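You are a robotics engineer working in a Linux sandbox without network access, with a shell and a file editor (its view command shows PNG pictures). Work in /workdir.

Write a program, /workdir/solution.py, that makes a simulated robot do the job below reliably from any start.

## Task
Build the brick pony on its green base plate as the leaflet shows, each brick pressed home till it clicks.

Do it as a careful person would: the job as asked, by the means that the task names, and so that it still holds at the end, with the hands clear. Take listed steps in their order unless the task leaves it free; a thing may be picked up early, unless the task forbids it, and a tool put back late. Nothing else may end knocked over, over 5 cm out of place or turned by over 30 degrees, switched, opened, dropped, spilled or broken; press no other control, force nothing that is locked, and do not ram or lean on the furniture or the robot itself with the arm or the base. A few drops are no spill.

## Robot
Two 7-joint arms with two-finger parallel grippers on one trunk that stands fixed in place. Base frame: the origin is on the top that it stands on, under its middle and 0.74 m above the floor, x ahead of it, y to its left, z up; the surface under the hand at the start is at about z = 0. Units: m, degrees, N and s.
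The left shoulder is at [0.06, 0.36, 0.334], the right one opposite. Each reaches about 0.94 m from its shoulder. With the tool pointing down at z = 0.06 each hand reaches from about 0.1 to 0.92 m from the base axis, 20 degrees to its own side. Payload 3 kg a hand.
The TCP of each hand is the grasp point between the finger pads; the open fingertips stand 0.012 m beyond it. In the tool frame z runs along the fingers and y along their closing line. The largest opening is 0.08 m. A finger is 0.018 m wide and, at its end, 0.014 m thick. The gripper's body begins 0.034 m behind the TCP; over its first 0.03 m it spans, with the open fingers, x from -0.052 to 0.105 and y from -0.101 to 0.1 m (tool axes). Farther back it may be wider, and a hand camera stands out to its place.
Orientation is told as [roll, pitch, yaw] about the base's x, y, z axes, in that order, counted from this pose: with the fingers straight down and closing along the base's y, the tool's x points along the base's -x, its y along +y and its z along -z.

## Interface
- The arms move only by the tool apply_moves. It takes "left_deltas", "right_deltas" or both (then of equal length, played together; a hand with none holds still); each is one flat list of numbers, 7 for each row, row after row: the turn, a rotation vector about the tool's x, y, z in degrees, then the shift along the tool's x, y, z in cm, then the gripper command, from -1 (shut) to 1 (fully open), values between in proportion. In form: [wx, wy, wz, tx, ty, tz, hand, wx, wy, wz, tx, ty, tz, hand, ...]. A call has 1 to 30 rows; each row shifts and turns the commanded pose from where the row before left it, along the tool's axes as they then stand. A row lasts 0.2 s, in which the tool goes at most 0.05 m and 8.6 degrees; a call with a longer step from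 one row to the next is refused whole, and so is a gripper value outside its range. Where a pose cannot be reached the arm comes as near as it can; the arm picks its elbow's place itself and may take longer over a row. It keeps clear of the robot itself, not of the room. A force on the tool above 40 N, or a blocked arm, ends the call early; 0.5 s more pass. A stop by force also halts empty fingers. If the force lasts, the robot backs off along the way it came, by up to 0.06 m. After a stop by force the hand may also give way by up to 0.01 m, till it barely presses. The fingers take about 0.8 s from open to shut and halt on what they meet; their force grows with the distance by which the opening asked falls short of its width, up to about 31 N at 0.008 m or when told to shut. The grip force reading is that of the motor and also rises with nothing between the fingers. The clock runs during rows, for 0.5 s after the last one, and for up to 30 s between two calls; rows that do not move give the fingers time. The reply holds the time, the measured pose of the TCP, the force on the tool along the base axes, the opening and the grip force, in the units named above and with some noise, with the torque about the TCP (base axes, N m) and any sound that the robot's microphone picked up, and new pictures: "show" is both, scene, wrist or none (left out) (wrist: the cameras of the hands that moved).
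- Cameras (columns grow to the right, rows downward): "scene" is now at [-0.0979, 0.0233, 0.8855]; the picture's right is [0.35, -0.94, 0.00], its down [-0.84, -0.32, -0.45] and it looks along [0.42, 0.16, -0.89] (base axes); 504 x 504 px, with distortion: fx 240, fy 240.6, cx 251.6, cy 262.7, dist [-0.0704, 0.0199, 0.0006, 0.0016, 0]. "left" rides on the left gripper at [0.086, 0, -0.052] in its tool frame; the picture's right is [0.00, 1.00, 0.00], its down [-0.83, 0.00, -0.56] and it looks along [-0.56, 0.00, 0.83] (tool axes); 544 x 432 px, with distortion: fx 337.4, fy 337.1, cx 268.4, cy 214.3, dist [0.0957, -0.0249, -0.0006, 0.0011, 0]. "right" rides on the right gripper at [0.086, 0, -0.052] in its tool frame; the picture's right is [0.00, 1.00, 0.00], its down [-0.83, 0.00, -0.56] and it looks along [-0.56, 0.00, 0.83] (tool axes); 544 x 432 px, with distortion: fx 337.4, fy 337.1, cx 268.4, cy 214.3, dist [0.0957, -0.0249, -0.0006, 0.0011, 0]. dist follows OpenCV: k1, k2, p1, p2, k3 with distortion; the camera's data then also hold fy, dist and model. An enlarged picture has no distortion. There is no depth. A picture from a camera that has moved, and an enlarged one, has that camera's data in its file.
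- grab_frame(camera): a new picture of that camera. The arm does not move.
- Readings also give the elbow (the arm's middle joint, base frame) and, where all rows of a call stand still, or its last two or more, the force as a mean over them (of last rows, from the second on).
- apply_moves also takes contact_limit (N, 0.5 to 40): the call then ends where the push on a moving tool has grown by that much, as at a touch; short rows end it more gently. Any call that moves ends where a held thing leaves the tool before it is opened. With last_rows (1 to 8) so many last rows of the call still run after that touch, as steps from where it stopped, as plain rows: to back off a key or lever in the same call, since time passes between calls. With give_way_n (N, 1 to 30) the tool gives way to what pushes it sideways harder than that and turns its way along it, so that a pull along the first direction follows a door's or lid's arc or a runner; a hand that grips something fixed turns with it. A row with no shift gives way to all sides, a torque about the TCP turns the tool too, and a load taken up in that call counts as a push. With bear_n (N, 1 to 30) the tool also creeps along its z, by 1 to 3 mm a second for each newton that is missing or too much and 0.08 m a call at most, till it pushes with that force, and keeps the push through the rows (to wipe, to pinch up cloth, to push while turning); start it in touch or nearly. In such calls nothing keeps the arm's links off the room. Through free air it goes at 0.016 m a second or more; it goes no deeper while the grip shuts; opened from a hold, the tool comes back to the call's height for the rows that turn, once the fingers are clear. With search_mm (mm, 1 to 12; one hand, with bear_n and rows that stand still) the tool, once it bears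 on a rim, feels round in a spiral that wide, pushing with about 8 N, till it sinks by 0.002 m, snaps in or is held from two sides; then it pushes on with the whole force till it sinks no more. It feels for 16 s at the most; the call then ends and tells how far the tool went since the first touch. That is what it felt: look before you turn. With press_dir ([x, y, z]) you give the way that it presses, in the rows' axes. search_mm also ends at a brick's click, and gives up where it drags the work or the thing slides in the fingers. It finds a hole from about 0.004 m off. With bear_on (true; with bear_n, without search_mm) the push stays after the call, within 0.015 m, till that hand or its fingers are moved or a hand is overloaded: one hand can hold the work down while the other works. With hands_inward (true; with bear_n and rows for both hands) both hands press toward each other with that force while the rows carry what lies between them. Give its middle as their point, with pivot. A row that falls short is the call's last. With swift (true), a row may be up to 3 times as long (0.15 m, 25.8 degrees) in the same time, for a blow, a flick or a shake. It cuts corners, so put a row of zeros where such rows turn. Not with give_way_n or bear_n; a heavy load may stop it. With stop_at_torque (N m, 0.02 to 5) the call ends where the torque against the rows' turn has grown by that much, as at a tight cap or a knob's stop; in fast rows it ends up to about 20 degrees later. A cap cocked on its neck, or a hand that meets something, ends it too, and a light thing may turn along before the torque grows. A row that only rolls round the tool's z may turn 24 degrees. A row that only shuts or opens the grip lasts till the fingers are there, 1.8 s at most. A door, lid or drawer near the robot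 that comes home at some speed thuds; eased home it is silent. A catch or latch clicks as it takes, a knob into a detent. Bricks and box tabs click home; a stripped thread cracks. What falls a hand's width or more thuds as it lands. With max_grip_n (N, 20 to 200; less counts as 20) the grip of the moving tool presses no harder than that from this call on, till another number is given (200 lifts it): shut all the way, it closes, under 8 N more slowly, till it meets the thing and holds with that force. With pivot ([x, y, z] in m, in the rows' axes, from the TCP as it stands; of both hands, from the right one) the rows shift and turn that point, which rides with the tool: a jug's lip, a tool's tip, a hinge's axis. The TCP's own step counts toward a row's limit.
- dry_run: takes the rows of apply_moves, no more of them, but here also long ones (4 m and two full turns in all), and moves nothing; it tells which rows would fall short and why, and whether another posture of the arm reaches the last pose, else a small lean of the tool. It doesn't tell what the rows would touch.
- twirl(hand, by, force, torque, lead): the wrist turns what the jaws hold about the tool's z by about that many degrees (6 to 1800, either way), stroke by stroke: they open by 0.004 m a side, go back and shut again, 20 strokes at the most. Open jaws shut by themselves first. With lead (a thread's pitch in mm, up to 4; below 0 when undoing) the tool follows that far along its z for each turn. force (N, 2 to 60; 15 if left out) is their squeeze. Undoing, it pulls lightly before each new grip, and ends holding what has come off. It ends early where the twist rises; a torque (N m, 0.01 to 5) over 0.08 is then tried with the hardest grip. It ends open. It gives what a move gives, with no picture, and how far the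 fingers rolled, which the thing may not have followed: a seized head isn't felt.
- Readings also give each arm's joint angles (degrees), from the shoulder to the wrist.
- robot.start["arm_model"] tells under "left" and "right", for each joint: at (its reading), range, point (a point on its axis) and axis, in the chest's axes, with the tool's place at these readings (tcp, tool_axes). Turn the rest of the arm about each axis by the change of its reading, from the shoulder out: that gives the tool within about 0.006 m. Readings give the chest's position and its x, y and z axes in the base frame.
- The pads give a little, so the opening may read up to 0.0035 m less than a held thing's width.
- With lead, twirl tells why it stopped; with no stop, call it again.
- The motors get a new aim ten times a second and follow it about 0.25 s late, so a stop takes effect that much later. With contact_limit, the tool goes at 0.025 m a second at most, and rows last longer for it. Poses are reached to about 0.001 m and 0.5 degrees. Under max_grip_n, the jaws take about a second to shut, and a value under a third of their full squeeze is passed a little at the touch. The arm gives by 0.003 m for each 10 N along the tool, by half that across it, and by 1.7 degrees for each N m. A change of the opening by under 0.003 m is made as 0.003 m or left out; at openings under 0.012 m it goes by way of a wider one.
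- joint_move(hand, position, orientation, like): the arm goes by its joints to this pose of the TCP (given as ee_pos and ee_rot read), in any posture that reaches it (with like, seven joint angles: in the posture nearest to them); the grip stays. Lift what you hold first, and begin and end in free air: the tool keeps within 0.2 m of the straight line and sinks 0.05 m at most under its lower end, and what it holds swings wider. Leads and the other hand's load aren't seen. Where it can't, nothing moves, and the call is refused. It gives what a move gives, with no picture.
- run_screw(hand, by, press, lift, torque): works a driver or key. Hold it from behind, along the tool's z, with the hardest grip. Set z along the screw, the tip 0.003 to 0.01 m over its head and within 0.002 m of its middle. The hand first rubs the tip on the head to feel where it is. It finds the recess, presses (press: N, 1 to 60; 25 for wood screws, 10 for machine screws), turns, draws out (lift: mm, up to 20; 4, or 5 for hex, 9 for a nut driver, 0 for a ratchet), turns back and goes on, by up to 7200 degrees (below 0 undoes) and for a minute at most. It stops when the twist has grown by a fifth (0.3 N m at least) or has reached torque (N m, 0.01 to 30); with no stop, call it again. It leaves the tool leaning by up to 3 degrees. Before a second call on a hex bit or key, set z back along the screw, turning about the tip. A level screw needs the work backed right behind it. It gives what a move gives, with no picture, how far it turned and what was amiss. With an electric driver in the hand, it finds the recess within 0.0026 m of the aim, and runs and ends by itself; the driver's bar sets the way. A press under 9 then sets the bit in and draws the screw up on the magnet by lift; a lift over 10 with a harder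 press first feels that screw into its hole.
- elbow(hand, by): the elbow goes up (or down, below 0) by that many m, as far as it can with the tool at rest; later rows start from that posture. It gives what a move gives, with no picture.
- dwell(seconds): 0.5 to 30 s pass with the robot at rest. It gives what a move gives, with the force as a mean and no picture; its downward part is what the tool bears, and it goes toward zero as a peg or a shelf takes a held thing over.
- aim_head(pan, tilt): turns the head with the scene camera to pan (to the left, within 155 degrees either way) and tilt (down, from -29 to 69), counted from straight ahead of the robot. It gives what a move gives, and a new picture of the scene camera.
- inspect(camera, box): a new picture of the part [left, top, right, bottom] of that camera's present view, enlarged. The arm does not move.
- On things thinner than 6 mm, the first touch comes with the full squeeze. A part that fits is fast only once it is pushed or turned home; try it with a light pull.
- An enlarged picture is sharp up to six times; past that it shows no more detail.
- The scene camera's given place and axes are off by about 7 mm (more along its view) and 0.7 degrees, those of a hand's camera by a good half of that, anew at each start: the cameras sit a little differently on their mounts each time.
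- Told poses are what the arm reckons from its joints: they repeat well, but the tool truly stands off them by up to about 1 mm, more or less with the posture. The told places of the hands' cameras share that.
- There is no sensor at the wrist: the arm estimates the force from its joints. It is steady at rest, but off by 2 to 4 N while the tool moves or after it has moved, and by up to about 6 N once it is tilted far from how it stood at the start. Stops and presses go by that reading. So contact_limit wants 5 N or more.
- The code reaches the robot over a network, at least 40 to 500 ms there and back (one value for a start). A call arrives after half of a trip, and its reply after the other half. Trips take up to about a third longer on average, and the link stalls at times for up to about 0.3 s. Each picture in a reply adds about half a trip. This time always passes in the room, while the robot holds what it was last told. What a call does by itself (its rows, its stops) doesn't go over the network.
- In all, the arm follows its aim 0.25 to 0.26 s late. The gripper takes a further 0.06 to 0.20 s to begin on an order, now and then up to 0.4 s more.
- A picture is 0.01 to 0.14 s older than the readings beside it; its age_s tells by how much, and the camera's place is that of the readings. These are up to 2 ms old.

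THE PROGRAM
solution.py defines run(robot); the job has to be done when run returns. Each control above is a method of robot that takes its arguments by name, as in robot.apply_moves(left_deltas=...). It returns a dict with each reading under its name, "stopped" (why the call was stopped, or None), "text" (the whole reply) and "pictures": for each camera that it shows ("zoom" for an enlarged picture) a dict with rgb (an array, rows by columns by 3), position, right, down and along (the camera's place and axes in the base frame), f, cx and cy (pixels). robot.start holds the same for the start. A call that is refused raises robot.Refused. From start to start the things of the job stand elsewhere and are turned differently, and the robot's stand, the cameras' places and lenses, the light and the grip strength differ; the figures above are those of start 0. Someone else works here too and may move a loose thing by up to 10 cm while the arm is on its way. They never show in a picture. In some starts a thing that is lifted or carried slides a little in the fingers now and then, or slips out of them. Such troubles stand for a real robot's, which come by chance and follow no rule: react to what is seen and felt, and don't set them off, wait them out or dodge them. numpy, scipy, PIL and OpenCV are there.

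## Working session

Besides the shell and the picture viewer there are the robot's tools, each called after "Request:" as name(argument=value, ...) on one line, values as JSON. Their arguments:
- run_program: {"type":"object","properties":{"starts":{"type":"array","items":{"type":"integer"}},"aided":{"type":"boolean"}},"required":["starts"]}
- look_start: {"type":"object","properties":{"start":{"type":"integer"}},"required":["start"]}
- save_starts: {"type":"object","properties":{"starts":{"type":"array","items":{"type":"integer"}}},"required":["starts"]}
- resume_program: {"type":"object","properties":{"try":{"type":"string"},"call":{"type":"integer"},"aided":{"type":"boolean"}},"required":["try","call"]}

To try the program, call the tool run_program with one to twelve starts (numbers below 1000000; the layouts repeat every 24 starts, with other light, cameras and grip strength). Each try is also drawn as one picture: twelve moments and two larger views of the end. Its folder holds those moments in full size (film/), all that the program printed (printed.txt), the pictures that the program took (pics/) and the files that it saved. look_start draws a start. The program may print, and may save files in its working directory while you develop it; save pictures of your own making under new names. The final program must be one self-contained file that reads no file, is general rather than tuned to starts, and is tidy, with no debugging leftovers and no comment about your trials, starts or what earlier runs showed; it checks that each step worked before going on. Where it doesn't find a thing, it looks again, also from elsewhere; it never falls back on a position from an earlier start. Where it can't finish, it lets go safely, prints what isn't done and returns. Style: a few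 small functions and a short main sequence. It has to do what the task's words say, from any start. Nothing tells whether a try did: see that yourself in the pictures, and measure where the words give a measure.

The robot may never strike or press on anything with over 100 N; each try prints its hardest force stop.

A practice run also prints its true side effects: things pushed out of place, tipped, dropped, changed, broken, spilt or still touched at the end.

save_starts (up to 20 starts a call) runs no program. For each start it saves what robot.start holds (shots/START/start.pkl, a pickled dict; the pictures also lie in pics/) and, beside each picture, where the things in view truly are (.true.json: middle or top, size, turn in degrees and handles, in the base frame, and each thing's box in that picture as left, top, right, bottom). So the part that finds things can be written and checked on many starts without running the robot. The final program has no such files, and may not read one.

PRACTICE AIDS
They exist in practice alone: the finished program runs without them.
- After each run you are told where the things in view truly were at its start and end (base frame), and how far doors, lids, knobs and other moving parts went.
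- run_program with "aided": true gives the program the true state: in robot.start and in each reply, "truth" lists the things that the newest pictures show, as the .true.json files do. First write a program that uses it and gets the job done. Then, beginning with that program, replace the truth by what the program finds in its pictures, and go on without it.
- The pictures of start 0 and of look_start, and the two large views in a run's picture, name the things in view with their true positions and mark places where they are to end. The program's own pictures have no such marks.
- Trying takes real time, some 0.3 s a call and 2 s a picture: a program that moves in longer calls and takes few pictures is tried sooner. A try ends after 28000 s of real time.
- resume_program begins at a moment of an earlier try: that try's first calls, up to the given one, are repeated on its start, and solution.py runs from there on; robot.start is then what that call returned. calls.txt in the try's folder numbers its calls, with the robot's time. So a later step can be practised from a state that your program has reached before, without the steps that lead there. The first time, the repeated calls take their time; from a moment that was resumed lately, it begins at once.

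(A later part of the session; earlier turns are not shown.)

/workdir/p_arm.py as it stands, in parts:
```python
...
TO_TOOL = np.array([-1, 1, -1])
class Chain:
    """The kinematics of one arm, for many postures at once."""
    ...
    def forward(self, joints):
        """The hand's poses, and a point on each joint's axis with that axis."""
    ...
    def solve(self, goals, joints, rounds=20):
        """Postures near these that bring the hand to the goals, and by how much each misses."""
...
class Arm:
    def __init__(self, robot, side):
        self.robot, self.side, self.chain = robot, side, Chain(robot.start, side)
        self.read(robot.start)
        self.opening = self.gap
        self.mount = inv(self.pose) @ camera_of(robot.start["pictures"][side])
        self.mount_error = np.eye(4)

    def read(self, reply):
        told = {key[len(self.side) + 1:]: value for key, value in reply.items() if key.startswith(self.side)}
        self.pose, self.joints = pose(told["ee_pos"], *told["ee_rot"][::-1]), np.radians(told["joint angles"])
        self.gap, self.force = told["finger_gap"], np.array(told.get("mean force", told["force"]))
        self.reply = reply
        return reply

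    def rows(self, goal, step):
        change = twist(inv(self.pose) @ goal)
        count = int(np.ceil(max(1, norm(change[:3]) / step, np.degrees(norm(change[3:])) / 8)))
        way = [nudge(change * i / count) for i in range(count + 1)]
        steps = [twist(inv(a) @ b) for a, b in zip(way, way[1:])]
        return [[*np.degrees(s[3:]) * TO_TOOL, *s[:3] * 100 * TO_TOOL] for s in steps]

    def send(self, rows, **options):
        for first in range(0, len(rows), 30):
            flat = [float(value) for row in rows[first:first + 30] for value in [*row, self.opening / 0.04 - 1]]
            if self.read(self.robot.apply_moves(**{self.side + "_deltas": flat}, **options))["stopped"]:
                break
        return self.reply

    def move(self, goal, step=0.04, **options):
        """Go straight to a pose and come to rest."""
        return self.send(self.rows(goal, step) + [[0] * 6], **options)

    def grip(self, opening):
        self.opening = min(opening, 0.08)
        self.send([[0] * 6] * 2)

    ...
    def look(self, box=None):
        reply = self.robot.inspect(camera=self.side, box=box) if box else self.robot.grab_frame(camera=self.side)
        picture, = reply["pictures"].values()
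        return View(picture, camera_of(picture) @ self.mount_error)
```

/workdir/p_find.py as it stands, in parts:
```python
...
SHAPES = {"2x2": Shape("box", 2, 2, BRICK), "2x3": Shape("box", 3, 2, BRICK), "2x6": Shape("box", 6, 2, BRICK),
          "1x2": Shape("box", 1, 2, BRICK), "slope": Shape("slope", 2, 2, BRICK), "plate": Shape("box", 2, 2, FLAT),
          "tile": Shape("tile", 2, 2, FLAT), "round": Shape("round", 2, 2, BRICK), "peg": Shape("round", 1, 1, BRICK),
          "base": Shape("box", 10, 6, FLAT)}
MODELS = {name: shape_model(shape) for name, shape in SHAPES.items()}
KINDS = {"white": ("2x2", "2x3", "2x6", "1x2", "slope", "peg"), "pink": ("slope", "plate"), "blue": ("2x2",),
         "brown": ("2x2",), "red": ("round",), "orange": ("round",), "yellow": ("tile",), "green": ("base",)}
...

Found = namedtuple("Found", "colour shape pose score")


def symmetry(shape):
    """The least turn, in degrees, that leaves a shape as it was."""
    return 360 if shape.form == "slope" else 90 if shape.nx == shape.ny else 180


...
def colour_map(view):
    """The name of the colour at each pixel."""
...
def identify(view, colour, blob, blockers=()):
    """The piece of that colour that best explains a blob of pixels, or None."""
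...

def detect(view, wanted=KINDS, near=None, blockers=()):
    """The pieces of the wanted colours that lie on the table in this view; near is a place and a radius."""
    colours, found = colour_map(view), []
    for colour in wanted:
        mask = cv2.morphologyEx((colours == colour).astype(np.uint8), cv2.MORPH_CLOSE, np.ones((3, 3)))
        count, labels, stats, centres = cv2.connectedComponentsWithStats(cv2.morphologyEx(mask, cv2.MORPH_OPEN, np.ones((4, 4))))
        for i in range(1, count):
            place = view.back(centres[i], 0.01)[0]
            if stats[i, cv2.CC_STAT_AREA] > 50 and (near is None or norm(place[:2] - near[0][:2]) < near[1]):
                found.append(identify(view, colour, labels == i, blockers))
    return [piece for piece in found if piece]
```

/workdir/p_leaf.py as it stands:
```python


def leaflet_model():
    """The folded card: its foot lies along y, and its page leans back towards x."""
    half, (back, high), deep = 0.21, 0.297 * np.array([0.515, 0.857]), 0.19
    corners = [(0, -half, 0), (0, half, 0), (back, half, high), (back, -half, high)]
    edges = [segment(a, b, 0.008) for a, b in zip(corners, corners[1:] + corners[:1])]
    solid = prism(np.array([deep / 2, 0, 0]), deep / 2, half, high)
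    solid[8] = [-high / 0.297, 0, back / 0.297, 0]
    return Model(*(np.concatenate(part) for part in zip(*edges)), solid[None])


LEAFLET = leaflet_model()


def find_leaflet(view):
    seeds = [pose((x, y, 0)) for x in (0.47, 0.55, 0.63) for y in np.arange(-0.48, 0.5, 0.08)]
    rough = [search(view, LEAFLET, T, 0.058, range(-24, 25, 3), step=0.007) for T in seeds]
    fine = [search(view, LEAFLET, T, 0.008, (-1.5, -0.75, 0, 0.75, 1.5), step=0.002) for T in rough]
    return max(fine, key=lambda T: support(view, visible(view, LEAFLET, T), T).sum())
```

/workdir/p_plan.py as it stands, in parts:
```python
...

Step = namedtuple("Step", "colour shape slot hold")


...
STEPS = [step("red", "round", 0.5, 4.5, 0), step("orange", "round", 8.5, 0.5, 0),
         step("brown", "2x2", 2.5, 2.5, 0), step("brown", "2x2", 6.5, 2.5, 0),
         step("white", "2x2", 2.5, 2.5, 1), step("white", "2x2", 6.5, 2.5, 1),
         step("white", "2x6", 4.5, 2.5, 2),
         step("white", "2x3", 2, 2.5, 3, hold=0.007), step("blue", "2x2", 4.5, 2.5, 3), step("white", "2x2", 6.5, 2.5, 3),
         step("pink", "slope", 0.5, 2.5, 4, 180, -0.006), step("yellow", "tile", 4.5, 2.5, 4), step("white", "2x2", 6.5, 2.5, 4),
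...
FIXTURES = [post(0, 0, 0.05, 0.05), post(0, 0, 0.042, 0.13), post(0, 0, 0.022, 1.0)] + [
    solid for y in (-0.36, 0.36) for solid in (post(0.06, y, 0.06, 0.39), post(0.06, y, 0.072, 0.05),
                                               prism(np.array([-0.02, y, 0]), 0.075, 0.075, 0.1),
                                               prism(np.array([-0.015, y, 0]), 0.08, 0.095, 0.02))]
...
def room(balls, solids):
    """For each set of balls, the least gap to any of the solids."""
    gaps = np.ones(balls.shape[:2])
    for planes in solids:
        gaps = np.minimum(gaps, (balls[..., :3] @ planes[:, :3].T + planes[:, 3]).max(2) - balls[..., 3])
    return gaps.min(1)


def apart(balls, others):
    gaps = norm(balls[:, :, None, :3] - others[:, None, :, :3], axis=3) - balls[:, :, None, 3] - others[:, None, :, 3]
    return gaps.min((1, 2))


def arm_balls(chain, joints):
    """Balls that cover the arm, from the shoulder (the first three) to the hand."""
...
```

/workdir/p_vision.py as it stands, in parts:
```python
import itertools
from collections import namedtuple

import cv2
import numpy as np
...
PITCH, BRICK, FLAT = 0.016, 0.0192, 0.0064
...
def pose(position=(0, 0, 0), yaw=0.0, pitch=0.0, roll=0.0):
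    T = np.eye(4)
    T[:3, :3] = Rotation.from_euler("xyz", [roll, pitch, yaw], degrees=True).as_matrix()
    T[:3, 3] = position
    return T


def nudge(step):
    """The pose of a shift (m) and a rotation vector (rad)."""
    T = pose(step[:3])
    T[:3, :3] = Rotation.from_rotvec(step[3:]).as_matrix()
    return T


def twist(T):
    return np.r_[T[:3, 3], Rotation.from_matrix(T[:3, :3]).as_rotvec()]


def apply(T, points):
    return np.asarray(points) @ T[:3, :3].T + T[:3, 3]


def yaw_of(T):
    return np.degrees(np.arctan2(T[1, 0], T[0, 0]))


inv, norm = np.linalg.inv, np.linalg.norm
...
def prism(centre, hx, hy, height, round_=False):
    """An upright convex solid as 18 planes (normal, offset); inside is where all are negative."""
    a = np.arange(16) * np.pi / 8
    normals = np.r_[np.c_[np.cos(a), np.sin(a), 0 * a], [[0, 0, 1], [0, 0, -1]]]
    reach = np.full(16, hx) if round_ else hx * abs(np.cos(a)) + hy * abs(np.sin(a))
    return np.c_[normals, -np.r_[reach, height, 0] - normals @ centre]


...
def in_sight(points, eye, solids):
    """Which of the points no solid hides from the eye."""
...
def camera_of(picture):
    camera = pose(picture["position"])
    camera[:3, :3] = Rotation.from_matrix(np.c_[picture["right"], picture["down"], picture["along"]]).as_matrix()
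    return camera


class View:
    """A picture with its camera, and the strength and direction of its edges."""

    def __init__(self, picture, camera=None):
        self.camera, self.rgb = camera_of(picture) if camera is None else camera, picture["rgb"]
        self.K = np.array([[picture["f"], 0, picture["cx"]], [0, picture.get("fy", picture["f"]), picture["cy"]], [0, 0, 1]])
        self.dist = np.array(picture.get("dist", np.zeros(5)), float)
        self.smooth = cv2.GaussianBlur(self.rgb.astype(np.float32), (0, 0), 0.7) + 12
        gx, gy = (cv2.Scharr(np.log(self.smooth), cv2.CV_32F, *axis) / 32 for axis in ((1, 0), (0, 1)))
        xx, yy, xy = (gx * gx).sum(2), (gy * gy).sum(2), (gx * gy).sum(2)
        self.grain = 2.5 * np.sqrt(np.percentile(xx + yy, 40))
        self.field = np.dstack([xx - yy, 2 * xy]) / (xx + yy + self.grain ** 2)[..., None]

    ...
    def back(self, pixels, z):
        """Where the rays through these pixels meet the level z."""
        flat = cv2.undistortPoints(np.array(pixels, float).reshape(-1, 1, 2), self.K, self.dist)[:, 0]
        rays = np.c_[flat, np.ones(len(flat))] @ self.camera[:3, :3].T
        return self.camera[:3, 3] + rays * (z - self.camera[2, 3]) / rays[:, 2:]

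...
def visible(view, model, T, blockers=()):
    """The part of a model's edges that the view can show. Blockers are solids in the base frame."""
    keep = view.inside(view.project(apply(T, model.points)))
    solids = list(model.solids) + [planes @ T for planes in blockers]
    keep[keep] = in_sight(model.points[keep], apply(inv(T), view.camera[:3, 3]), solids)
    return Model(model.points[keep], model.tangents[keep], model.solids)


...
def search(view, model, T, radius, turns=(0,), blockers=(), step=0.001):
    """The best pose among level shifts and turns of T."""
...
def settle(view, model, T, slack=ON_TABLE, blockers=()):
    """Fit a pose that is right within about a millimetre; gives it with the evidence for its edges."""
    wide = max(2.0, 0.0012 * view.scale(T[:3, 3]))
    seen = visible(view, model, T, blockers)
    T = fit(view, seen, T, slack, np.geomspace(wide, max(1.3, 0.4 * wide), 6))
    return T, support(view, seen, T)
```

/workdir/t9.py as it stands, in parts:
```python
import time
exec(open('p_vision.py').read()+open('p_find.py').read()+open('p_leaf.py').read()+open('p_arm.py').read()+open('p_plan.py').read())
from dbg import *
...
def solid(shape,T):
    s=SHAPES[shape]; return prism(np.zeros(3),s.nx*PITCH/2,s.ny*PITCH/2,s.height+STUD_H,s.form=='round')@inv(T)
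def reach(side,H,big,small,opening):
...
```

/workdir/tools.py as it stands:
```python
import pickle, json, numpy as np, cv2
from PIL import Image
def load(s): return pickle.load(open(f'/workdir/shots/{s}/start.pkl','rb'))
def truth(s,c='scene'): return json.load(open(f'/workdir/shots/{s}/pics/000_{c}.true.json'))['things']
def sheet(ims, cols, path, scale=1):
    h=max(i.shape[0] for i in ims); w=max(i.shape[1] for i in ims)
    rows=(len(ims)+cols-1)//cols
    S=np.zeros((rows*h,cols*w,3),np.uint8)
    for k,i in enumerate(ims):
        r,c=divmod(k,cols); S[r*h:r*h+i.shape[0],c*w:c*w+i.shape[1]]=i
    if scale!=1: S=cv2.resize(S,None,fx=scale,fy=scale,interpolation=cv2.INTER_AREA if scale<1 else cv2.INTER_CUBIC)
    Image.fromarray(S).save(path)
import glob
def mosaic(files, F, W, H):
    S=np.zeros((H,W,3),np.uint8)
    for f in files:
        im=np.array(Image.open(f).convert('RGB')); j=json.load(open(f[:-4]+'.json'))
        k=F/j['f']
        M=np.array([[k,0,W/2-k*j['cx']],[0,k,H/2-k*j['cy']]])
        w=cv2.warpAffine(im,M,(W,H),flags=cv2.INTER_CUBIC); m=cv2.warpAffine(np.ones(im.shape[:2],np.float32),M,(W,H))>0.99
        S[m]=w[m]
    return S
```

```bash
cd /workdir && python3 - <<'E'
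s=open('p_vision.py').read()
s=s.replace('''    def __init__(self, picture, camera=None):
        self.camera, self.rgb = camera_of(picture) if camera is None else camera, picture["rgb"]
''','''    def __init__(self, picture, mount_error=np.eye(4), blockers=()):
        self.camera, self.rgb, self.blockers = camera_of(picture) @ mount_error, picture["rgb"], list(blockers)
''')
s=s.replace("[planes @ T for planes in blockers]","[planes @ T for planes in [*blockers, *view.blockers]]")
open('p_vision.py','w').write(s)
s=open('p_arm.py').read()
s=s.replace('''        return View(picture, camera_of(picture) @ self.mount_error)
''','''        parts = [prism(np.array([0, sign * (self.gap / 2 + y), z]), 0.0105, half, height) @ inv(self.pose)
                 for sign in (-1, 1) for y, z, half, height in ((0.0075, -0.013, 0.0075, 0.022), (0.018, 0.005, 0.012, 0.035))]
        keep(picture, self)  #DBG
        return View(picture, self.mount_error, parts)
''')
open('p_arm.py','w').write(s)
s=open('p_find.py').read()
a=s.index('def detect')
s=s[:a]+'''def blind_parts(view):
    """The pixels at the rim of a picture and those that the fingers cover."""
    height, width = view.rgb.shape[:2]
    pixels = np.stack(np.meshgrid(np.arange(2, width, 4), np.arange(2, height, 4)), -1)
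    hidden = ~in_sight(view.back(pixels, 0), view.camera[:3, 3], view.blockers).reshape(pixels.shape[:2])
    blind = cv2.resize(hidden.astype(np.uint8), (width, height), interpolation=cv2.INTER_NEAREST)
    blind[[0, -1]] = blind[:, [0, -1]] = 1
    return cv2.dilate(blind, np.ones((5, 5))) > 0


def detect(view, wanted=KINDS, blockers=()):
    """The pieces of the wanted colours that stand on the table in this view."""
    colours, blind, found = colour_map(view), blind_parts(view), []
    for colour in wanted:
        mask = cv2.morphologyEx((colours == colour).astype(np.uint8), cv2.MORPH_CLOSE, np.ones((3, 3)))
        count, labels, stats, _ = cv2.connectedComponentsWithStats(cv2.morphologyEx(mask, cv2.MORPH_OPEN, np.ones((4, 4))))
        for i in range(1, count):
            blob = labels == i
            if stats[i, cv2.CC_STAT_AREA] > 50 and (colour == "green" or not blind[blob].any()):
                found.append(identify(view, colour, blob, blockers))
    return [piece for piece in found if piece]
'''
open('p_find.py','w').write(s)
E
cat > p_debug.py <<'E'


import pickle, time
np.set_printoptions(suppress=True, linewidth=170, precision=2)
KEPT, BENCH = [], []
def mm(T): return np.r_[T[:3, 3] * 1000, Rotation.from_matrix(T[:3, :3]).as_euler('xyz', degrees=True)]
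def log(*a): print("[%d %.0f]" % (len(KEPT), BENCH[0].arms[0].t if BENCH else 0), *a)
def keep(picture, arm=None):
    b = BENCH[0] if BENCH else None
    KEPT.append(1)
    d = dict(picture=picture)
    if arm: d.update(side=arm.side, pose=arm.pose, gap=arm.gap, mount_error=arm.mount_error, load=arm.load)
    if b: d.update(plate=b.plate, done=[STEPS.index(s) for s in b.done], loose=[tuple(p) for p in b.loose], upright=b.upright)
    pickle.dump(d, open("k%03d.pkl" % len(KEPT), "wb"))
def extra(r): return [l for l in r['text'].split('\n') if not l.startswith(('t:', 'left_', 'right_', 'chest', 'head', 'left joints', 'right joints', 'stops so'))]
E
cat > p_task.py <<'E'


# ---------------------------------------------------------------- looking

# Where each hand looks from: bearing, distance from its shoulder and lean, for the left arm.
OUTLOOKS = ((80, 0.31, 38), (32, 0.38, 36), (-8, 0.32, 40), (-36, 0.49, 34), (-66, 0.34, 38))
FREE = np.array([1, 1, 1, 1, 1, 1.0])
NEARLY_FLAT = np.array([1, 1, 0.002, 0.01, 0.01, 10])


def look_around(bench, arm):
    views = []
    for bearing, distance, lean in OUTLOOKS:
        hand = pose(arm.chain.points[0] * [1, 1, 0], arm.sign * bearing) @ pose((distance, 0, 0.27), 0, lean)
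        bench.travel(arm, hand)
        views.append(arm.look())
    return views


def overlap(a, b):
    return min(room(corners(one.shape, one.pose)[None], [solid(two.shape, two.pose)])[0] for one, two in ((a, b), (b, a))) < -0.002


def merged(pieces):
    """Of sightings that cover each other, the best."""
    kept = []
    for piece in sorted(pieces, key=lambda piece: -piece.score):
        if not any(overlap(piece, other) for other in kept):
            kept.append(piece)
    return kept


def calibrate(bench, arm):
    """Find how the hand's camera sits on its mount, from views of the plate from several sides."""
    model, sights = bench.pony(), []
    for turn, leans in ((-115, (0, 20, 35)), (-20, (35, 20, 0)), (20, (0, 15)), (115, (0, 20, 35))):
        yaw = arm.bearing(bench.plate[:3, 3]) + turn
        hands = np.array([pose(bench.plate[:3, 3], yaw, lean) @ pose((-0.025, 0, 0.11)) for lean in leans])
        slack, joints = bench.reach(arm, hands, bench.things(), 0.08, (0,))
        if slack.max() > 0:
            bench.travel(arm, hands[np.argmax(slack > 0)], joints[np.argmax(slack > 0)])
            view = arm.look()
            T = search(view, model, bench.plate, 0.03, (-4, -2, 0, 2, 4), step=0.0015)
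            T, votes = settle(view, model, settle(view, model, T, FREE)[0], FREE)
            log("calib", mm(T), votes.mean())
            if votes.mean() > 0.5:
                sights.append((view.camera, inv(view.camera) @ T))

    def misses(x):
        plate = sights[0][0] @ sights[0][1] @ nudge(x[6:])
        fits = [twist(inv(plate) @ camera @ nudge(x[:6]) @ seen) / np.repeat([3e-4, 2e-3], 3) for camera, seen in sights]
        return np.r_[np.ravel(fits), x[:6] / np.repeat([0.004, 0.008], 3), plate[2, [0, 1, 3]] / [0.002, 0.002, 0.0005]]

    if sights:
        x = least_squares(misses, np.zeros(12), x_scale=1e-3).x
        arm.mount_error = arm.mount_error @ nudge(x[:6])
        plate = sights[0][0] @ sights[0][1] @ nudge(x[6:])
        bench.plate = pose(plate[:3, 3] * [1, 1, 0], yaw_of(plate))
        log("mount", arm.side, mm(arm.mount_error), mm(plate), abs(misses(x)).max())


def survey(bench):
    bench.robot.aim_head(pan=0, tilt=58)
    picture, = bench.robot.inspect(camera="scene", box=[100, 110, 404, 414])["pictures"].values()
    keep(picture)  #DBG
    bench.upright = list(LEAFLET.solids @ inv(find_leaflet(View(picture))))
    views = [(arm, view) for arm in bench.arms for view in look_around(bench, arm)]
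    bench.plate = merged(piece for _, view in views for piece in detect(view, ["green"]))[0].pose
    for arm in bench.arms[::-1]:
        calibrate(bench, arm)
    for arm, view in views:
        view.camera = view.camera @ arm.mount_error
    bench.loose = merged(piece for _, view in views for piece in detect(view, list(KINDS)[:-1]))
    log("loose", [(p.colour, p.shape, int(p.score)) for p in bench.loose])


# ---------------------------------------------------------------- taking and putting

def grip_height(shape):
    return 0.018 if SHAPES[shape].height == BRICK else 0.0132


def holds(step):
    """The poses of the hand, from the piece, in which its fingers find room where the piece goes."""
    yaws = {"peg": (90, 270, 70, 250, 110, 290), "round": range(0, 360, 30)}.get(step.shape, (0, 180))
    return np.array([pose((step.hold, 0, grip_height(step.shape)), yaw) for yaw in yaws])


def alike(piece):
    """The poses that a piece cannot be told from."""
    return [piece.pose @ pose(yaw=turn) for turn in range(0, 360, 30 if piece.shape == "peg" else symmetry(SHAPES[piece.shape]))]


def width(shape, hold):
    return np.ptp(apply(inv(hold), MODELS[shape].points)[:, 1])


Take = namedtuple("Take", "cost arm piece pose hold joints opening")


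def direct_takes(bench, step, piece):
    """The ways to take a piece so that the same grip can press it into its place."""
    takes, opening = [], width(step.shape, holds(step)[0]) + 0.012
    for arm in bench.arms:
        put, put_joints = bench.reach(arm, bench.plate @ step.slot @ holds(step), back=(0.03, 0))
        ways = [(T, i) for T in alike(piece) for i in np.flatnonzero(put > 0)]
        if ways:
            hands = np.array([T @ holds(step)[i] for T, i in ways])
            for (T, i), slack, joints in zip(ways, *bench.reach(arm, hands, bench.things(piece), opening)):
                cost = norm(joints - put_joints[i]) + 0.5 * norm(joints - arm.joints) + 2 * arm.parked
                if slack > 0:
                    takes.append(Take(cost - 400 * min(slack, put[i], 0.008), arm, piece, T, holds(step)[i], joints, opening))
    return takes


def loose_takes(bench, piece):
    """The ways to get hold of a piece at all, leaning or askew."""
    takes, shape = [], SHAPES[piece.shape]
    ways = []
    for lean, yaw in itertools.product((0, 15, 28, 38, 46), range(0, 360, 15)):
        askew = 0 if shape.form == "round" else abs((yaw + 45) % 90 - 45)
        if piece.shape in ("slope", "2x6"):
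            askew = abs((yaw + 90) % 180 - 90)
        low = 0.001 + 0.012 * np.cos(np.radians(lean)) + 0.009 * np.sin(np.radians(lean))
        centre = (-0.004 * (shape.form == "slope"), 0, max(low, grip_height(piece.shape)))
        if askew <= 30:
            ways.append((lean / 15 + askew / 10, pose(centre, yaw, lean)))
    for opening in sorted({round(width(piece.shape, hold) + 0.012, 2) for _, hold in ways}):
        some = [way for way in ways if round(width(piece.shape, way[1]) + 0.012, 2) == opening]
        hands = np.array([piece.pose @ hold for _, hold in some])
        for arm in bench.arms if opening <= 0.08 else ():
            for (cost, hold), slack, joints in zip(some, *bench.reach(arm, hands, bench.things(piece), opening)):
                if slack > 0:
                    takes.append(Take(cost - 400 * min(slack, 0.008), arm, piece, piece.pose, hold, joints, opening))
    return takes


def pick(bench, take):
    _, arm, piece, T, hold, joints, arm.opening = take
    bench.travel(arm, backed(T @ hold), joints)
    view, model = arm.look(), MODELS[piece.shape]
    T = search(view, model, T, 0.012, (0,) if piece.shape == "peg" else (-6, -3, 0, 3, 6))
    T, votes = settle(view, model, settle(view, model, T)[0])
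    log("piece", mm(inv(take.pose) @ T), "%.2f" % votes.mean(), "free", mm(inv(T) @ settle(view, model, T, FREE)[0]))
    if votes.mean() < 0.5:
        raise Trouble("the piece is not where it was")
    arm.send(arm.rows([backed(T @ hold, 0.03), T @ hold, T @ hold], 0.012))
    arm.grip(0)
    log("grip", arm.gap, mm(inv(T @ hold) @ arm.pose), arm.force)
    held = inv(arm.pose) @ T
    held[1, 3] -= apply(held, [hold[0, 3], 0, 0])[1]
    arm.load = piece.shape, held
    bench.loose.remove(piece)
    arm.move(backed(arm.pose), 0.02)


def set_down(bench, arm, colour, T, joints):
    shape, held = arm.load
    bench.travel(arm, backed(T @ inv(held)), joints)
    arm.move(raised(T, 0.0005) @ inv(held), 0.012)
    arm.grip(arm.gap + 0.012)
    arm.load = None
    bench.loose.append(Found(colour, shape, T, 100))
    arm.move(backed(arm.pose), 0.02)


def stage(bench, step, piece):
    """Bring a piece to a free spot from where it can be taken properly."""
    take = min(loose_takes(bench, piece), key=lambda take: take.cost)
    log("stage", mm(take.hold), take.arm.side, take.cost)
    spots = np.array([(x, y, 0) for x in np.arange(0.2, 0.46, 0.02) for y in np.arange(-0.26, 0.27, 0.02)])
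    free = [room(np.array([[[*spot, 0]]]), bench.things(piece))[0] for spot in spots]
    for spot in spots[np.argsort(free)[::-1][:30]]:
        for turn in (0, 30, -30, 60, -60):
            T = pose(spot, take.arm.bearing(spot) + turn - yaw_of(take.hold))
            slack, joints = bench.reach(take.arm, (T @ take.hold)[None], bench.things(piece), take.opening)
            bench.loose.remove(piece)
            good = slack[0] > 0.004 and direct_takes(bench, step, piece._replace(pose=T))
            bench.loose.append(piece)
            if good:
                pick(bench, take)
                return set_down(bench, take.arm, piece.colour, T, joints[0])
    raise Trouble("no spot")


IN_HAND = np.array([0.004, 0.001, 0.0007, 0.01, 0.01, 0.03])


def sight(bench, arm, radius):
    """Measure the held piece and the pony in one picture."""
    (shape, held), view, pony = arm.load, arm.look(), bench.pony()
    piece = search(view, MODELS[shape], arm.pose @ held, 0.003, (0,) if shape == "peg" else (-4, -2, 0, 2, 4), step=0.0007)
    piece, grip_votes = settle(view, MODELS[shape], piece, IN_HAND)
    blockers = MODELS[shape].solids @ inv(piece)
    plate = search(view, pony, bench.plate, radius, (-1, 0, 1), blockers, 0.0007)
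    plate, votes = settle(view, pony, plate, NEARLY_FLAT, blockers)
    log("held", mm(inv(arm.pose @ held) @ piece), "%.2f" % grip_votes.mean(), "plate", mm(inv(bench.plate) @ plate), "%.2f" % votes.mean())
    return inv(arm.pose) @ piece, plate


def mount(bench, arm, step):
    bench.travel(arm, raised(bench.plate @ step.slot, 0.022) @ inv(arm.load[1]))
    held, plate = sight(bench, arm, 0.004)
    arm.load, seat = (step.shape, held), plate @ step.slot
    goal = raised(seat, 0.0065) @ inv(held)
    arm.move(goal, 0.006)
    for _ in range(3):
        log("above", mm(inv(seat) @ arm.pose @ held))
        if norm((arm.pose @ held - seat)[:2, 3]) < 0.0002:
            break
        arm.move(goal)
    t = arm.t
    reply = arm.send([[0] * 6] * 2, bear_n=25, search_mm=2)
    log("pressed", mm(inv(seat) @ arm.pose @ held), "%.1fs" % (arm.t - t), arm.force, extra(reply))
    held, plate = sight(bench, arm, 0.002)
    log("seen", mm(inv(plate @ step.slot) @ arm.pose @ held))
    arm.move(raised(arm.pose, max(0, arm.force[2] - 2) * 0.0003))
    arm.grip(arm.gap + 0.01)
    arm.load = None
    bench.plate = pose(plate[:3, 3] * [1, 1, 0], yaw_of(plate))
    bench.done.append(step)
    arm.move(raised(arm.pose, 0.04), 0.02)


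def run(robot):
    bench = Bench(robot)
    BENCH.append(bench)  #DBG
    for arm in bench.arms:
        bench.park(arm)
    survey(bench)
    for step in STEPS:
        log("=== step", STEPS.index(step), step.colour, step.shape)
        for _ in range(3):
            pieces = [piece for piece in bench.loose if piece[:2] == step[:2]]
            takes = [take for piece in pieces for take in direct_takes(bench, step, piece)]
            if takes:
                break
            stage(bench, step, pieces[0])
        take = min(takes, key=lambda take: take.cost)
        pick(bench, take)
        mount(bench, take.arm, step)
    bench.park(take.arm)
E
python3 - <<'E'
s=open('/workdir/p_plan.py').read()
s=s.replace('''Step = namedtuple("Step", "colour shape slot hold")
''','''@dataclass(eq=False)
class Step:
    colour: str
    shape: str
    slot: np.ndarray
    hold: float
''')
open('/workdir/p_plan.py','w').write(s)
s=open('/workdir/p_find.py').read()
s=s.replace('''Found = namedtuple("Found", "colour shape pose score")
''','''
@dataclass(eq=False)
class Found:
    colour: str
    shape: str
    pose: np.ndarray
    score: float
''')
open('/workdir/p_find.py','w').write(s)
s=open('/workdir/p_vision.py').read()
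s=s.replace("from collections import namedtuple\n","from collections import namedtuple\nfrom dataclasses import dataclass, replace\n")
open('/workdir/p_vision.py','w').write(s)
s=open('/workdir/p_task.py').read()
s=s.replace("piece._replace(pose=T)","replace(piece, pose=T)").replace("if piece[:2] == step[:2]","if (piece.colour, piece.shape) == (step.colour, step.shape)")
open('/workdir/p_task.py','w').write(s)
s=open('/workdir/p_debug.py').read()
s=s.replace("[tuple(p) for p in b.loose]","[(p.colour, p.shape, p.pose, p.score) for p in b.loose]").replace("BENCH[0].arms[0].t","max(a.t for a in BENCH[0].arms)")
open('/workdir/p_debug.py','w').write(s)
s=open('/workdir/p_arm.py').read()
s=s.replace('''        return reply

    def bearing''','''        self.t = reply["t"]  #DBG
        return reply

    def bearing''')
open('/workdir/p_arm.py','w').write(s)
E
cat > build.sh <<'E'
cat p_vision.py p_find.py p_leaf.py p_arm.py p_plan.py p_bench.py p_debug.py p_task.py > solution.py
E
sh build.sh; cat > fake.py <<'E'
"""A kinematic stand-in for the robot, for checking the planner offline."""
import numpy as np
from tools import load
class Fake:
    class Refused(Exception): pass
    def __init__(s,S,n):
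        s.S=S; s.start=load(n); s.state=dict(s.start); s.ch={k:S.Chain(s.start,k) for k in ('left','right')}
    def set(s,k,H,q):
        S=s.S; q,m=s.ch[k].solve(H[None],q[None]); H=s.ch[k].forward(q)[0][0]
        s.state[k+'_ee_pos']=H[:3,3]; s.state[k+'_ee_rot']=S.Rotation.from_matrix(H[:3,:3]).as_euler('xyz',degrees=True); s.state[k+'_joint angles']=np.degrees(q[0])
    def apply_moves(s,**kw):
        S=s.S; k='left' if 'left_deltas' in kw else 'right'; H=S.pose(s.state[k+'_ee_pos'],*s.state[k+'_ee_rot'][::-1])
        for r in np.reshape(kw[k+'_deltas'],(-1,7)):
            assert np.linalg.norm(r[:3])<8.6 and np.linalg.norm(r[3:6])<5,r
            H=H@S.nudge(np.r_[r[3:6]/100*S.TO_TOOL,np.radians(r[:3])*S.TO_TOOL]); s.set(k,H,np.radians(s.state[k+'_joint angles'])); s.state['t']+=0.2
        s.state[k+'_finger_gap']=(r[6]+1)*0.04; s.state['t']+=0.5
        return dict(s.state)
    def dry_run(s,**kw):
        assert len(list(kw.values())[0])<=210; return {'text':'ok'}
E
cat > t11.py <<'E'
import solution as S, time, pickle, numpy as np
from fake import Fake
LAY=pickle.load(open('layouts.pkl','rb')); LEAF=pickle.load(open('leaf.pkl','rb'))
r=Fake(S,1); b=S.Bench(r); S.BENCH.append(b); t=time.time()
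for a in b.arms: b.park(a)
b.upright=list(S.LEAFLET.solids@S.inv(LEAF[1])); b.plate=LAY[1][0][2]; b.loose=[S.Found(*p,50) for p in LAY[1][1:]]
S.Arm.look=lambda s:None
S.look_around(b,b.arms[0]); print(time.time()-t)
for st in S.STEPS[:3]:
    p=[p for p in b.loose if (p.colour,p.shape)==(st.colour,st.shape)][0]; t=time.time()
    tk=S.direct_takes(b,st,p); print(len(tk),time.time()-t)
    if not tk: tk=S.loose_takes(b,p); print(len(tk),time.time()-t,[S.mm(k.hold) for k in tk])
E
export OMP_NUM_THREADS=1; python3 t11.py
```

```text
[0 0] fly left [150. 700. 380.   0.   0.  75.] h 0 slack 0.022 ends 0.004
[0 6] fly right [ 150. -700.  380.    0.    0.  -75.] h 0 slack 0.064 ends 0.060
[0 15] fly left [113.83 665.19 270.    -0.    38.    80.  ] h 0 slack 0.133 ends 0.133
[0 19] fly left [382.26 561.27 270.     0.    36.    32.  ] h 0 slack 0.137 ends 0.137
[0 23] fly left [376.89 315.36 270.     0.    40.    -8.  ] h 0 slack 0.133 ends 0.133
[0 28] fly left [456.42  71.89 270.     0.    34.   -36.  ] h 0 slack 0.087 ends 0.087
[0 32] fly left [198.29  49.29 270.    -0.    38.   -66.  ] h 0 slack 0.080 ends 0.080
2.3358871936798096
15 0.5729565620422363
0 0.2935652732849121
9 0.6561760902404785 [array([-0.,  0., 18.,  0., 46.,  0.]), array([-0.,  0., 18.,  0., 46., 15.]), array([ -0.,   0.,  18.,   0.,  46., -60.]), array([ -0.,   0.,  18.,   0.,  46., -45.]), array([ -0.,   0.,  18.,   0.,  46., -30.]), array([ -0.,   0.,  18.,   0.,  46., -15.]), array([ -0.,   0.,  18.,  -0.,  38., -75.]), array([ -0.,   0.,  18.,   0.,  38., -60.]), array([ -0.,   0.,  18.,  -0.,  46., -75.])]
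0 0.18947148323059082
48 0.9190752506256104 [array([ -0.,   0.,  18.,   0.,  28., -90.]), array([ -0.,   0.,  18.,   0.,  38., -90.]), array([ -0.,   0.,  18.,   0.,  46., -90.]), array([-0.,  0., 18.,  0., 15.,  0.]), array([-0.,  0., 18.,  0., 15., 90.]), array([-0.,  0., 18.,  0., 28.,  0.]), array([-0.,  0., 18., -0., 28., 90.]), array([ -0.,   0.,  18.,   0.,  28., -90.]), array([-0.,  0., 18.,  0., 38.,  0.]), array([ -0.,   0.,  18.,   0.,  38., -90.]), array([-0.,  0., 18.,  0., 46.,  0.]), array([ -0.,   0.,  18.,   0.,  46., -90.]), array([  -0.,    0.,   18.,    0.,   28., -105.]), array([ -0.,   0.,  18.,   0.,  28., -75.]), array([  -0.,    0.,   18.,    0.,   38., -105.]), array([ -0.,   0.,  18.,  -0.,  38., -75.]), array([ -0.,   0.,  18.,  -0.,  46., -75.]), array([ -0.,   0.,  18.,   0.,  46., -15.]), array([-0.,  0., 18.,  0., 15., 15.]), array([-0.,  0., 18.,  0., 15., 75.]), array([ -0.,   0.,  18.,   0.,  15., -75.]), array([ -0.,   0.,  18.,  -0.,  15., -15.]), array([-0.,  0., 18.,  0., 28., 15.]), array([ -0.,   0.,  18.,   0.,  28., -75.]), array([ -0.,   0.,  18.,  -0.,  28., -15.]), array([-0.,  0., 18.,  0., 38., 15.]), array([ -0.,   0.,  18.,  -0.,  38., -75.]), array([ -0.,   0.,  18.,   0.,  38., -15.]), array([-0.,  0., 18.,  0., 46., 15.]), array([ -0.,   0.,  18.,  -0.,  46., -75.]), array([ -0.,   0.,  18.,   0.,  46., -15.]), array([ -0.,   0.,  18.,   0.,  28., -60.]), array([ -0.,   0.,  18.,   0.,  38., -60.]), array([ -0.,   0.,  18.,   0.,  38., -30.]), array([ -0.,   0.,  18.,   0.,  46., -60.]), array([ -0.,   0.,  18.,   0.,  46., -30.]), array([-0.,  0., 18., -0., 15., 30.]), array([-0.,  0., 18.,  0., 15., 60.]), array([ -0.,   0.,  18.,   0.,  15., -60.]), array([ -0.,   0.,  18.,   0.,  15., -30.]), array([-0.,  0., 18.,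  0., 28., 30.]), array([-0.,  0., 18.,  0., 28., 60.]), array([ -0.,   0.,  18.,   0.,  28., -60.]), array([ -0.,   0.,  18.,  -0.,  28., -30.]), array([ -0.,   0.,  18.,   0.,  38., -60.]), array([ -0.,   0.,  18.,   0.,  38., -30.]), array([ -0.,   0.,  18.,   0.,  46., -60.]), array([ -0.,   0.,  18.,   0.,  46., -30.])]
```

Request:
run_program(starts=[1])

```text
start 1: the program crashed; ended at 297 s after 135 calls; force stops 0; side effects: none; picture: runs/014_start1/film.png
truly, at the start (base frame, m): green base plate middle [0.304, 0.082, 0.005], turned 78.0 degrees; red round brick middle [0.427, -0.011, 0.012], turned -46.0 degrees; brown two-by-two brick middle [0.115, 0.131, 0.012], turned 125.0 degrees; brown two-by-two brick middle [0.367, 0.257, 0.012], turned 109.0 degrees; white two-by-two brick middle [0.226, -0.065, 0.012], turned -22.0 degrees; white two-by-two brick middle [0.392, -0.07, 0.012], turned -147.0 degrees; white two-by-six brick middle [0.188, -0.213, 0.012], turned 134.0 degrees; white two-by-three brick middle [0.177, 0.222, 0.012], turned -5.0 degrees; blue two-by-two brick middle [0.316, -0.091, 0.012], turned 92.0 degrees; white two-by-two brick middle [0.488, 0.474, 0.012], turned -16.0 degrees; pink two-by-two sloped brick middle [0.173, 0.292, 0.012], turned -25.0 degrees; yellow two-by-two building tile middle [0.422, -0.29, 0.003], turned 141.0 degrees; white two-by-two brick middle [0.284, 0.375, 0.012], turned -35.0 degrees; white two-by-three brick middle [0.497, 0.381, 0.012], turned -157.0 degrees; pink two-by-two sloped brick middle [0.404, 0.34, 0.012], turned 64.0 degrees; white one-by-two brick middle [0.236, 0.268, 0.012], turned 167.0 degrees
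truly, at the end (base frame, m): green base plate middle [0.304, 0.08, 0.005], turned 77.0 degrees; orange round brick middle [0.174, 0.416, 0.012], turned 45.0 degrees; red round brick middle [0.259, 0.025, 0.018], turned -103.0 degrees; brown two-by-two brick middle [0.115, 0.131, 0.012], turned 125.0 degrees; brown two-by-two brick middle [0.367, 0.257, 0.012], turned 109.0 degrees; white two-by-two brick middle [0.226, -0.065, 0.012], turned -22.0 degrees; white two-by-two brick middle [0.392, -0.07, 0.012], turned -147.0 degrees; white two-by-six brick middle [0.188, -0.213, 0.012], turned 134.0 degrees; white two-by-three brick middle [0.177, 0.222, 0.012], turned -5.0 degrees; blue two-by-two brick middle [0.316, -0.091, 0.012], turned 92.0 degrees; white two-by-two brick middle [0.488, 0.474, 0.012], turned -16.0 degrees; pink two-by-two sloped brick middle [0.173, 0.292, 0.012], turned -25.0 degrees; yellow two-by-two building tile middle [0.422, -0.29, 0.003], turned 141.0 degrees; white two-by-two brick middle [0.284, 0.375, 0.012], turned -35.0 degrees; white two-by-three brick middle [0.497, 0.381, 0.012], turned -157.0 degrees; pink two-by-two sloped brick middle [0.404, 0.34, 0.012], turned 64.0 degrees
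== step 0 red round
[19 196] fly left [426.42 -11.23  68.    -0.    -0.    13.83] h 0 slack 0.031 ends 0.031
[20 215] piece [ 0.09 -0.55 -0.   -0.   -0.   -0.41] 0.84 free [-0.5  -0.63 -0.68 -0.31  0.45 -0.16]
[20 219] grip 0.0308 [-0.11  0.21  0.2  -0.1  -0.1   0.08] [ 1.98  1.79 -0.58]
[20 220] fly left [259.31  26.35  46.6   -0.1   -0.1  -42.22] h 0 slack 0.003 ends 0.003
[21 226] held [-0.48 -1.04  0.16 -0.14 -0.18  0.01] 0.76 plate [-0.09 -0.39  0.31  0.01 -0.07 -0.  ] 0.88
[21 228] above [-0.23 -0.14  6.62 -0.29 -0.15 -0.16]
[21 229] above [-0.35 -0.09  6.71  0.26 -0.   -0.16]
[21 230] above [ 1.11  0.35  6.42 -0.29 -0.15  0.34]
[21 242] pressed [-1.59 -0.28 -0.38 -0.19  0.02 -0.66] 10.8s [1.68 3.55 7.7 ] ['the left tool went since the first touch: [-0.0006, -0.0006, -0.0029]', 'heard: click', 'stopped in row 2 (left hand): it sank and bears again, or is held from two sides; the commanded pose is now the measured one']
[22 242] held [ 0.15  0.15  0.16 -0.02  0.08 -0.04] 0.77 plate [-1.49 -0.94  0.19 -0.13  0.06 -0.69] 0.85
[22 242] seen [-0.43 -0.37 -0.16 -0.07 -0.02 -0.02]
[22 247] === step 1 orange round
[22 247] stage [ -0.   0.  18.  -0.  38. -75.] right 2.393531834269414
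[22 247] fly left [150. 700. 380.   0.   0.  75.] h 0 slack 0.086 ends 0.022
[22 260] fly right [199.96 399.96  57.4   -0.    38.   -30.2 ] h 6 slack -0.016 ends 0.003
[22 260] by joints right hand would fall short: row 26 (row 26: the arm would meet the robot's body; short by 0.039 m and 0.0 degrees; no clear posture reaches the last pose from here)
[23 271] piece [-0.83 -0.21 -0.    0.    0.    2.4 ] 0.90 free [ 0.37 -0.57 -1.28 -1.44 -0.68 -0.03]
[23 274] grip 0.0 [ 0.1  -0.54 34.47  0.37 -0.2  -0.47] [-1.12  0.05 -1.24]
[23 276] fly right [ 385.36 -174.69   84.61    0.     37.8    29.16] h 5 slack 0.008 ends 0.007
[23 290] fly right [ 340.   -200.     68.      0.      0.     44.76] h 0 slack 0.031 ends 0.031
[24 296] piece [-7.61  8.14  0.    0.   -0.   -4.38] 0.14 free [ 0.55  0.89 -0.47  1.47 -0.92  0.51]
Traceback (most recent call last):
  File "solution.py", line 936, in run
    pick(bench, take)
    ~~~~^^^^^^^^^^^^^
  File "solution.py", line 842, in pick
    raise Trouble("the piece is not where it was")
<run_path>.Trouble: the piece is not where it was
```

```bash
cd /workdir && head -42 runs/014_start1/printed.txt | cut -c1-260; cut -c1-200 runs/014_start1/calls.txt | sed -n '108,128p'
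```

```text
[0 0] fly left [150. 700. 380.   0.   0.  75.] h 0 slack 0.022 ends 0.004
[0 7] fly right [ 150. -700.  380.    0.    0.  -75.] h 0 slack 0.064 ends 0.060
[1 18] fly left [113.83 665.19 270.    -0.    38.    80.  ] h 0 slack 0.133 ends 0.133
[2 26] fly left [382.26 561.27 270.     0.    36.    32.  ] h 0 slack 0.137 ends 0.137
[3 32] fly left [376.89 315.36 270.     0.    40.    -8.  ] h 0 slack 0.127 ends 0.127
[4 38] fly left [456.42  71.89 270.     0.    34.   -36.  ] h 0 slack 0.082 ends 0.082
[5 44] fly left [198.29  49.29 270.    -0.    38.   -66.  ] h 0 slack 0.080 ends 0.080
[6 50] fly left [150. 700. 380.   0.   0.  75.] h 0 slack 0.077 ends 0.077
[6 62] fly right [ 113.83 -665.39  270.      0.     38.    -80.  ] h 0 slack 0.133 ends 0.133
[7 68] fly right [ 382.26 -561.47  270.     -0.     36.    -32.  ] h 0 slack 0.144 ends 0.147
[8 74] fly right [ 376.89 -315.56  270.     -0.     40.      8.  ] h 0 slack 0.147 ends 0.147
[9 80] fly right [456.42 -72.09 270.     0.    34.    36.  ] h 0 slack 0.091 ends 0.091
[10 86] fly right [198.29 -49.49 270.     0.    38.    66.  ] h 0 slack 0.079 ends 0.079
[11 92] fly right [291.97 102.75 110.     0.     0.   -54.13] h 0 slack 0.078 ends 0.078
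[12 125] calib [303.41  89.74   4.62  -0.1   -0.38  77.57] 0.8997901562584462
[12 125] fly right [338.85 110.38 104.45  -0.    35.    40.87] h 0 slack 0.077 ends 0.077
[13 133] calib [300.7   82.54   1.86  -3.59  -0.79  77.67] 0.5007375331546883
[13 133] fly right [302.66  57.81 110.     0.     0.    80.87] h 0 slack 0.085 ends 0.078
[14 140] calib [299.51  75.64   4.44   0.33   0.24  77.61] 0.8482612425301304
[14 140] fly right [331.56  80.69 110.     0.     0.   175.87] h 0 slack 0.085 ends 0.085
[15 147] calib [310.82  77.56   4.45  -0.36   0.29  77.64] 0.7909611828606417
[15 147] mount right [-8.67  3.88  7.81  0.38  1.55 -2.8 ] [304.48  81.57  -1.72  -0.48  -0.26  80.69] 14.162999422482628
[15 147] fly right [ 150. -700.  380.    0.    0.  -75.] h 4 slack 0.083 ends 0.086
[15 161] fly left [ 328.48   88.58  110.      0.      0.   -163.7 ] h 0 slack 0.085 ends 0.085
[16 173] calib [305.25  81.71   3.     0.03  -0.12  78.23] 0.8259916653783905
[16 173] fly left [319.96  41.87 104.45  -0.    35.   -68.7 ] h 0 slack 0.077 ends 0.077
[17 181] calib [305.24  81.27   2.86  -0.32  -0.02  78.19] 0.8820536926359337
[17 181] fly left [282.55  93.58 110.     0.     0.   -28.7 ] h 0 slack 0.075 ends 0.075
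[18 188] calib [304.06  82.86   2.74   0.03   0.11  78.18] 0.9076893006530079
[18 188] fly left [310.16  94.51 111.92   0.    20.    66.3 ] h 0 slack 0.083 ends 0.074
[19 196] calib [303.55  82.34   3.15   0.07   0.12  78.2 ] 0.8978885542101289
[19 196] mount left [ 0.05 -0.95  2.76 -0.01 -0.2   0.48] [304.27  81.96   0.12  -0.04   0.05  77.7 ] 1.0484721711554679
[19 196] loose [('white', '2x6', 143), ('white', '2x3', 113), ('white', '2x2', 76), ('white', '2x3', 76), ('brown', '2x2', 75), ('white', '2x2', 74), ('white', '2x3', 71), ('white', '2x2', 67), ('brown', '2x2', 66), ('pink', 'slope', 65), ('blue', '2x2', 64), 
[19 196] === step 0 red round
[19 196] fly left [426.42 -11.23  68.    -0.    -0.    13.83] h 0 slack 0.031 ends 0.031
[20 215] piece [ 0.09 -0.55 -0.   -0.   -0.   -0.41] 0.84 free [-0.5  -0.63 -0.68 -0.31  0.45 -0.16]
[20 219] grip 0.0308 [-0.11  0.21  0.2  -0.1  -0.1   0.08] [ 1.98  1.79 -0.58]
[20 220] fly left [259.31  26.35  46.6   -0.1   -0.1  -42.22] h 0 slack 0.003 ends 0.003
[21 226] held [-0.48 -1.04  0.16 -0.14 -0.18  0.01] 0.76 plate [-0.09 -0.39  0.31  0.01 -0.07 -0.  ] 0.88
[21 228] above [-0.23 -0.14  6.62 -0.29 -0.15 -0.16]
[21 229] above [-0.35 -0.09  6.71  0.26 -0.   -0.16]
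[21 230] above [ 1.11  0.35  6.42 -0.29 -0.15  0.34]
108 242.6 s grab_frame
109 244.0 s apply_moves
110 245.2 s apply_moves
111 246.8 s apply_moves
112 249.1 s dry_run
113 249.4 s dry_run
114 256.2 s apply_moves
115 260.5 s apply_moves
116 261.0 s dry_run
117 261.3 s dry_run
118 262.5 s apply_moves
119 268.0 s joint_move
120 271.1 s apply_moves
121 271.4 s grab_frame
122 272.8 s apply_moves
123 274.2 s apply_moves
124 275.8 s apply_moves
125 276.3 s dry_run
126 276.6 s dry_run
127 283.5 s apply_moves
128 285.5 s apply_moves
```

```bash
cd /workdir
cat > e2.py <<'E'

def run(robot):
    bench = Bench(robot); BENCH.append(bench); bench.upright = []
    rng = np.random.default_rng(1); out = []
    for arm in bench.arms: bench.park(arm)
    spots = [(0.06 + r * np.cos(a), 0.36 + r * np.sin(a)) for r in (0.11, 0.125, 0.145, 0.17, 0.2, 0.24) for a in np.radians([-90, -60, -30, 0, 30, 60, 90])]
    spots += [(0.09, 0), (0.09, 0.05), (0.07, 0.1), (0.04, 0.135), (0.01, 0.15), (0.12, 0), (0.09, -0.05), (0.07, -0.1), (0.04, -0.135)] * 2
    for arm in bench.arms:
        arm.opening = 0.045
        bench.travel(arm, pose((0.42, arm.sign * 0.3, 0.3), -arm.sign * 20, 15))
        for x, y in spots:
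            hands = np.array([pose((x, y, 0.018), yaw + rng.uniform(-7, 7), lean) for lean in (0, 15, 28, 38, 46, 55) for yaw in range(0, 360, 15)])
            seed = arm.natural(hands); q0, m0 = arm.chain.solve(backed(hands), seed); q, m = arm.chain.solve(hands, q0)
            ok = (m < 1e-3) & (m0 < 1e-3) & (abs(q - seed)[:, [2, 4, 6]] < 1.1).all(1)
            B = arm_balls(arm.chain, q); sl = np.minimum(room(B[:, 7:], FIXTURES), apart(B[:, 11:], B[:, :3]))
            idx = np.flatnonzero(ok & (sl > -0.005) & (sl < 0.08))
            if not len(idx): continue
            idx = set(idx[np.argsort(-sl[idx])[:3]]) | set(rng.choice(idx, min(len(idx), 9), replace=False))
            for i in idx:
                way = list(arm.chain.forward(bench.route(arm, q0[i], 0.15))[0]) + [hands[i]]
                way = way[-30:]
                steps = [twist(inv(a) @ b) for a, b in zip([arm.pose] + list(way), way)]
                rows = [[*np.degrees(s[3:]) * TO_TOOL, *s[:3] * 100 * TO_TOOL] for s in steps]
                try: text = robot.dry_run(**arm.deltas(rows))["text"]
                except robot.Refused as e: text = "REFUSED " + str(e)
                out.append((arm.side, hands[i], q[i], len(rows), text))
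    pickle.dump(out, open("out.pkl", "wb")); print(len(out), '.' * 1500)
E
cat p_vision.py p_find.py p_leaf.py p_arm.py p_plan.py p_bench.py p_debug.py e2.py > solution.py
```

```text
(no output)
```

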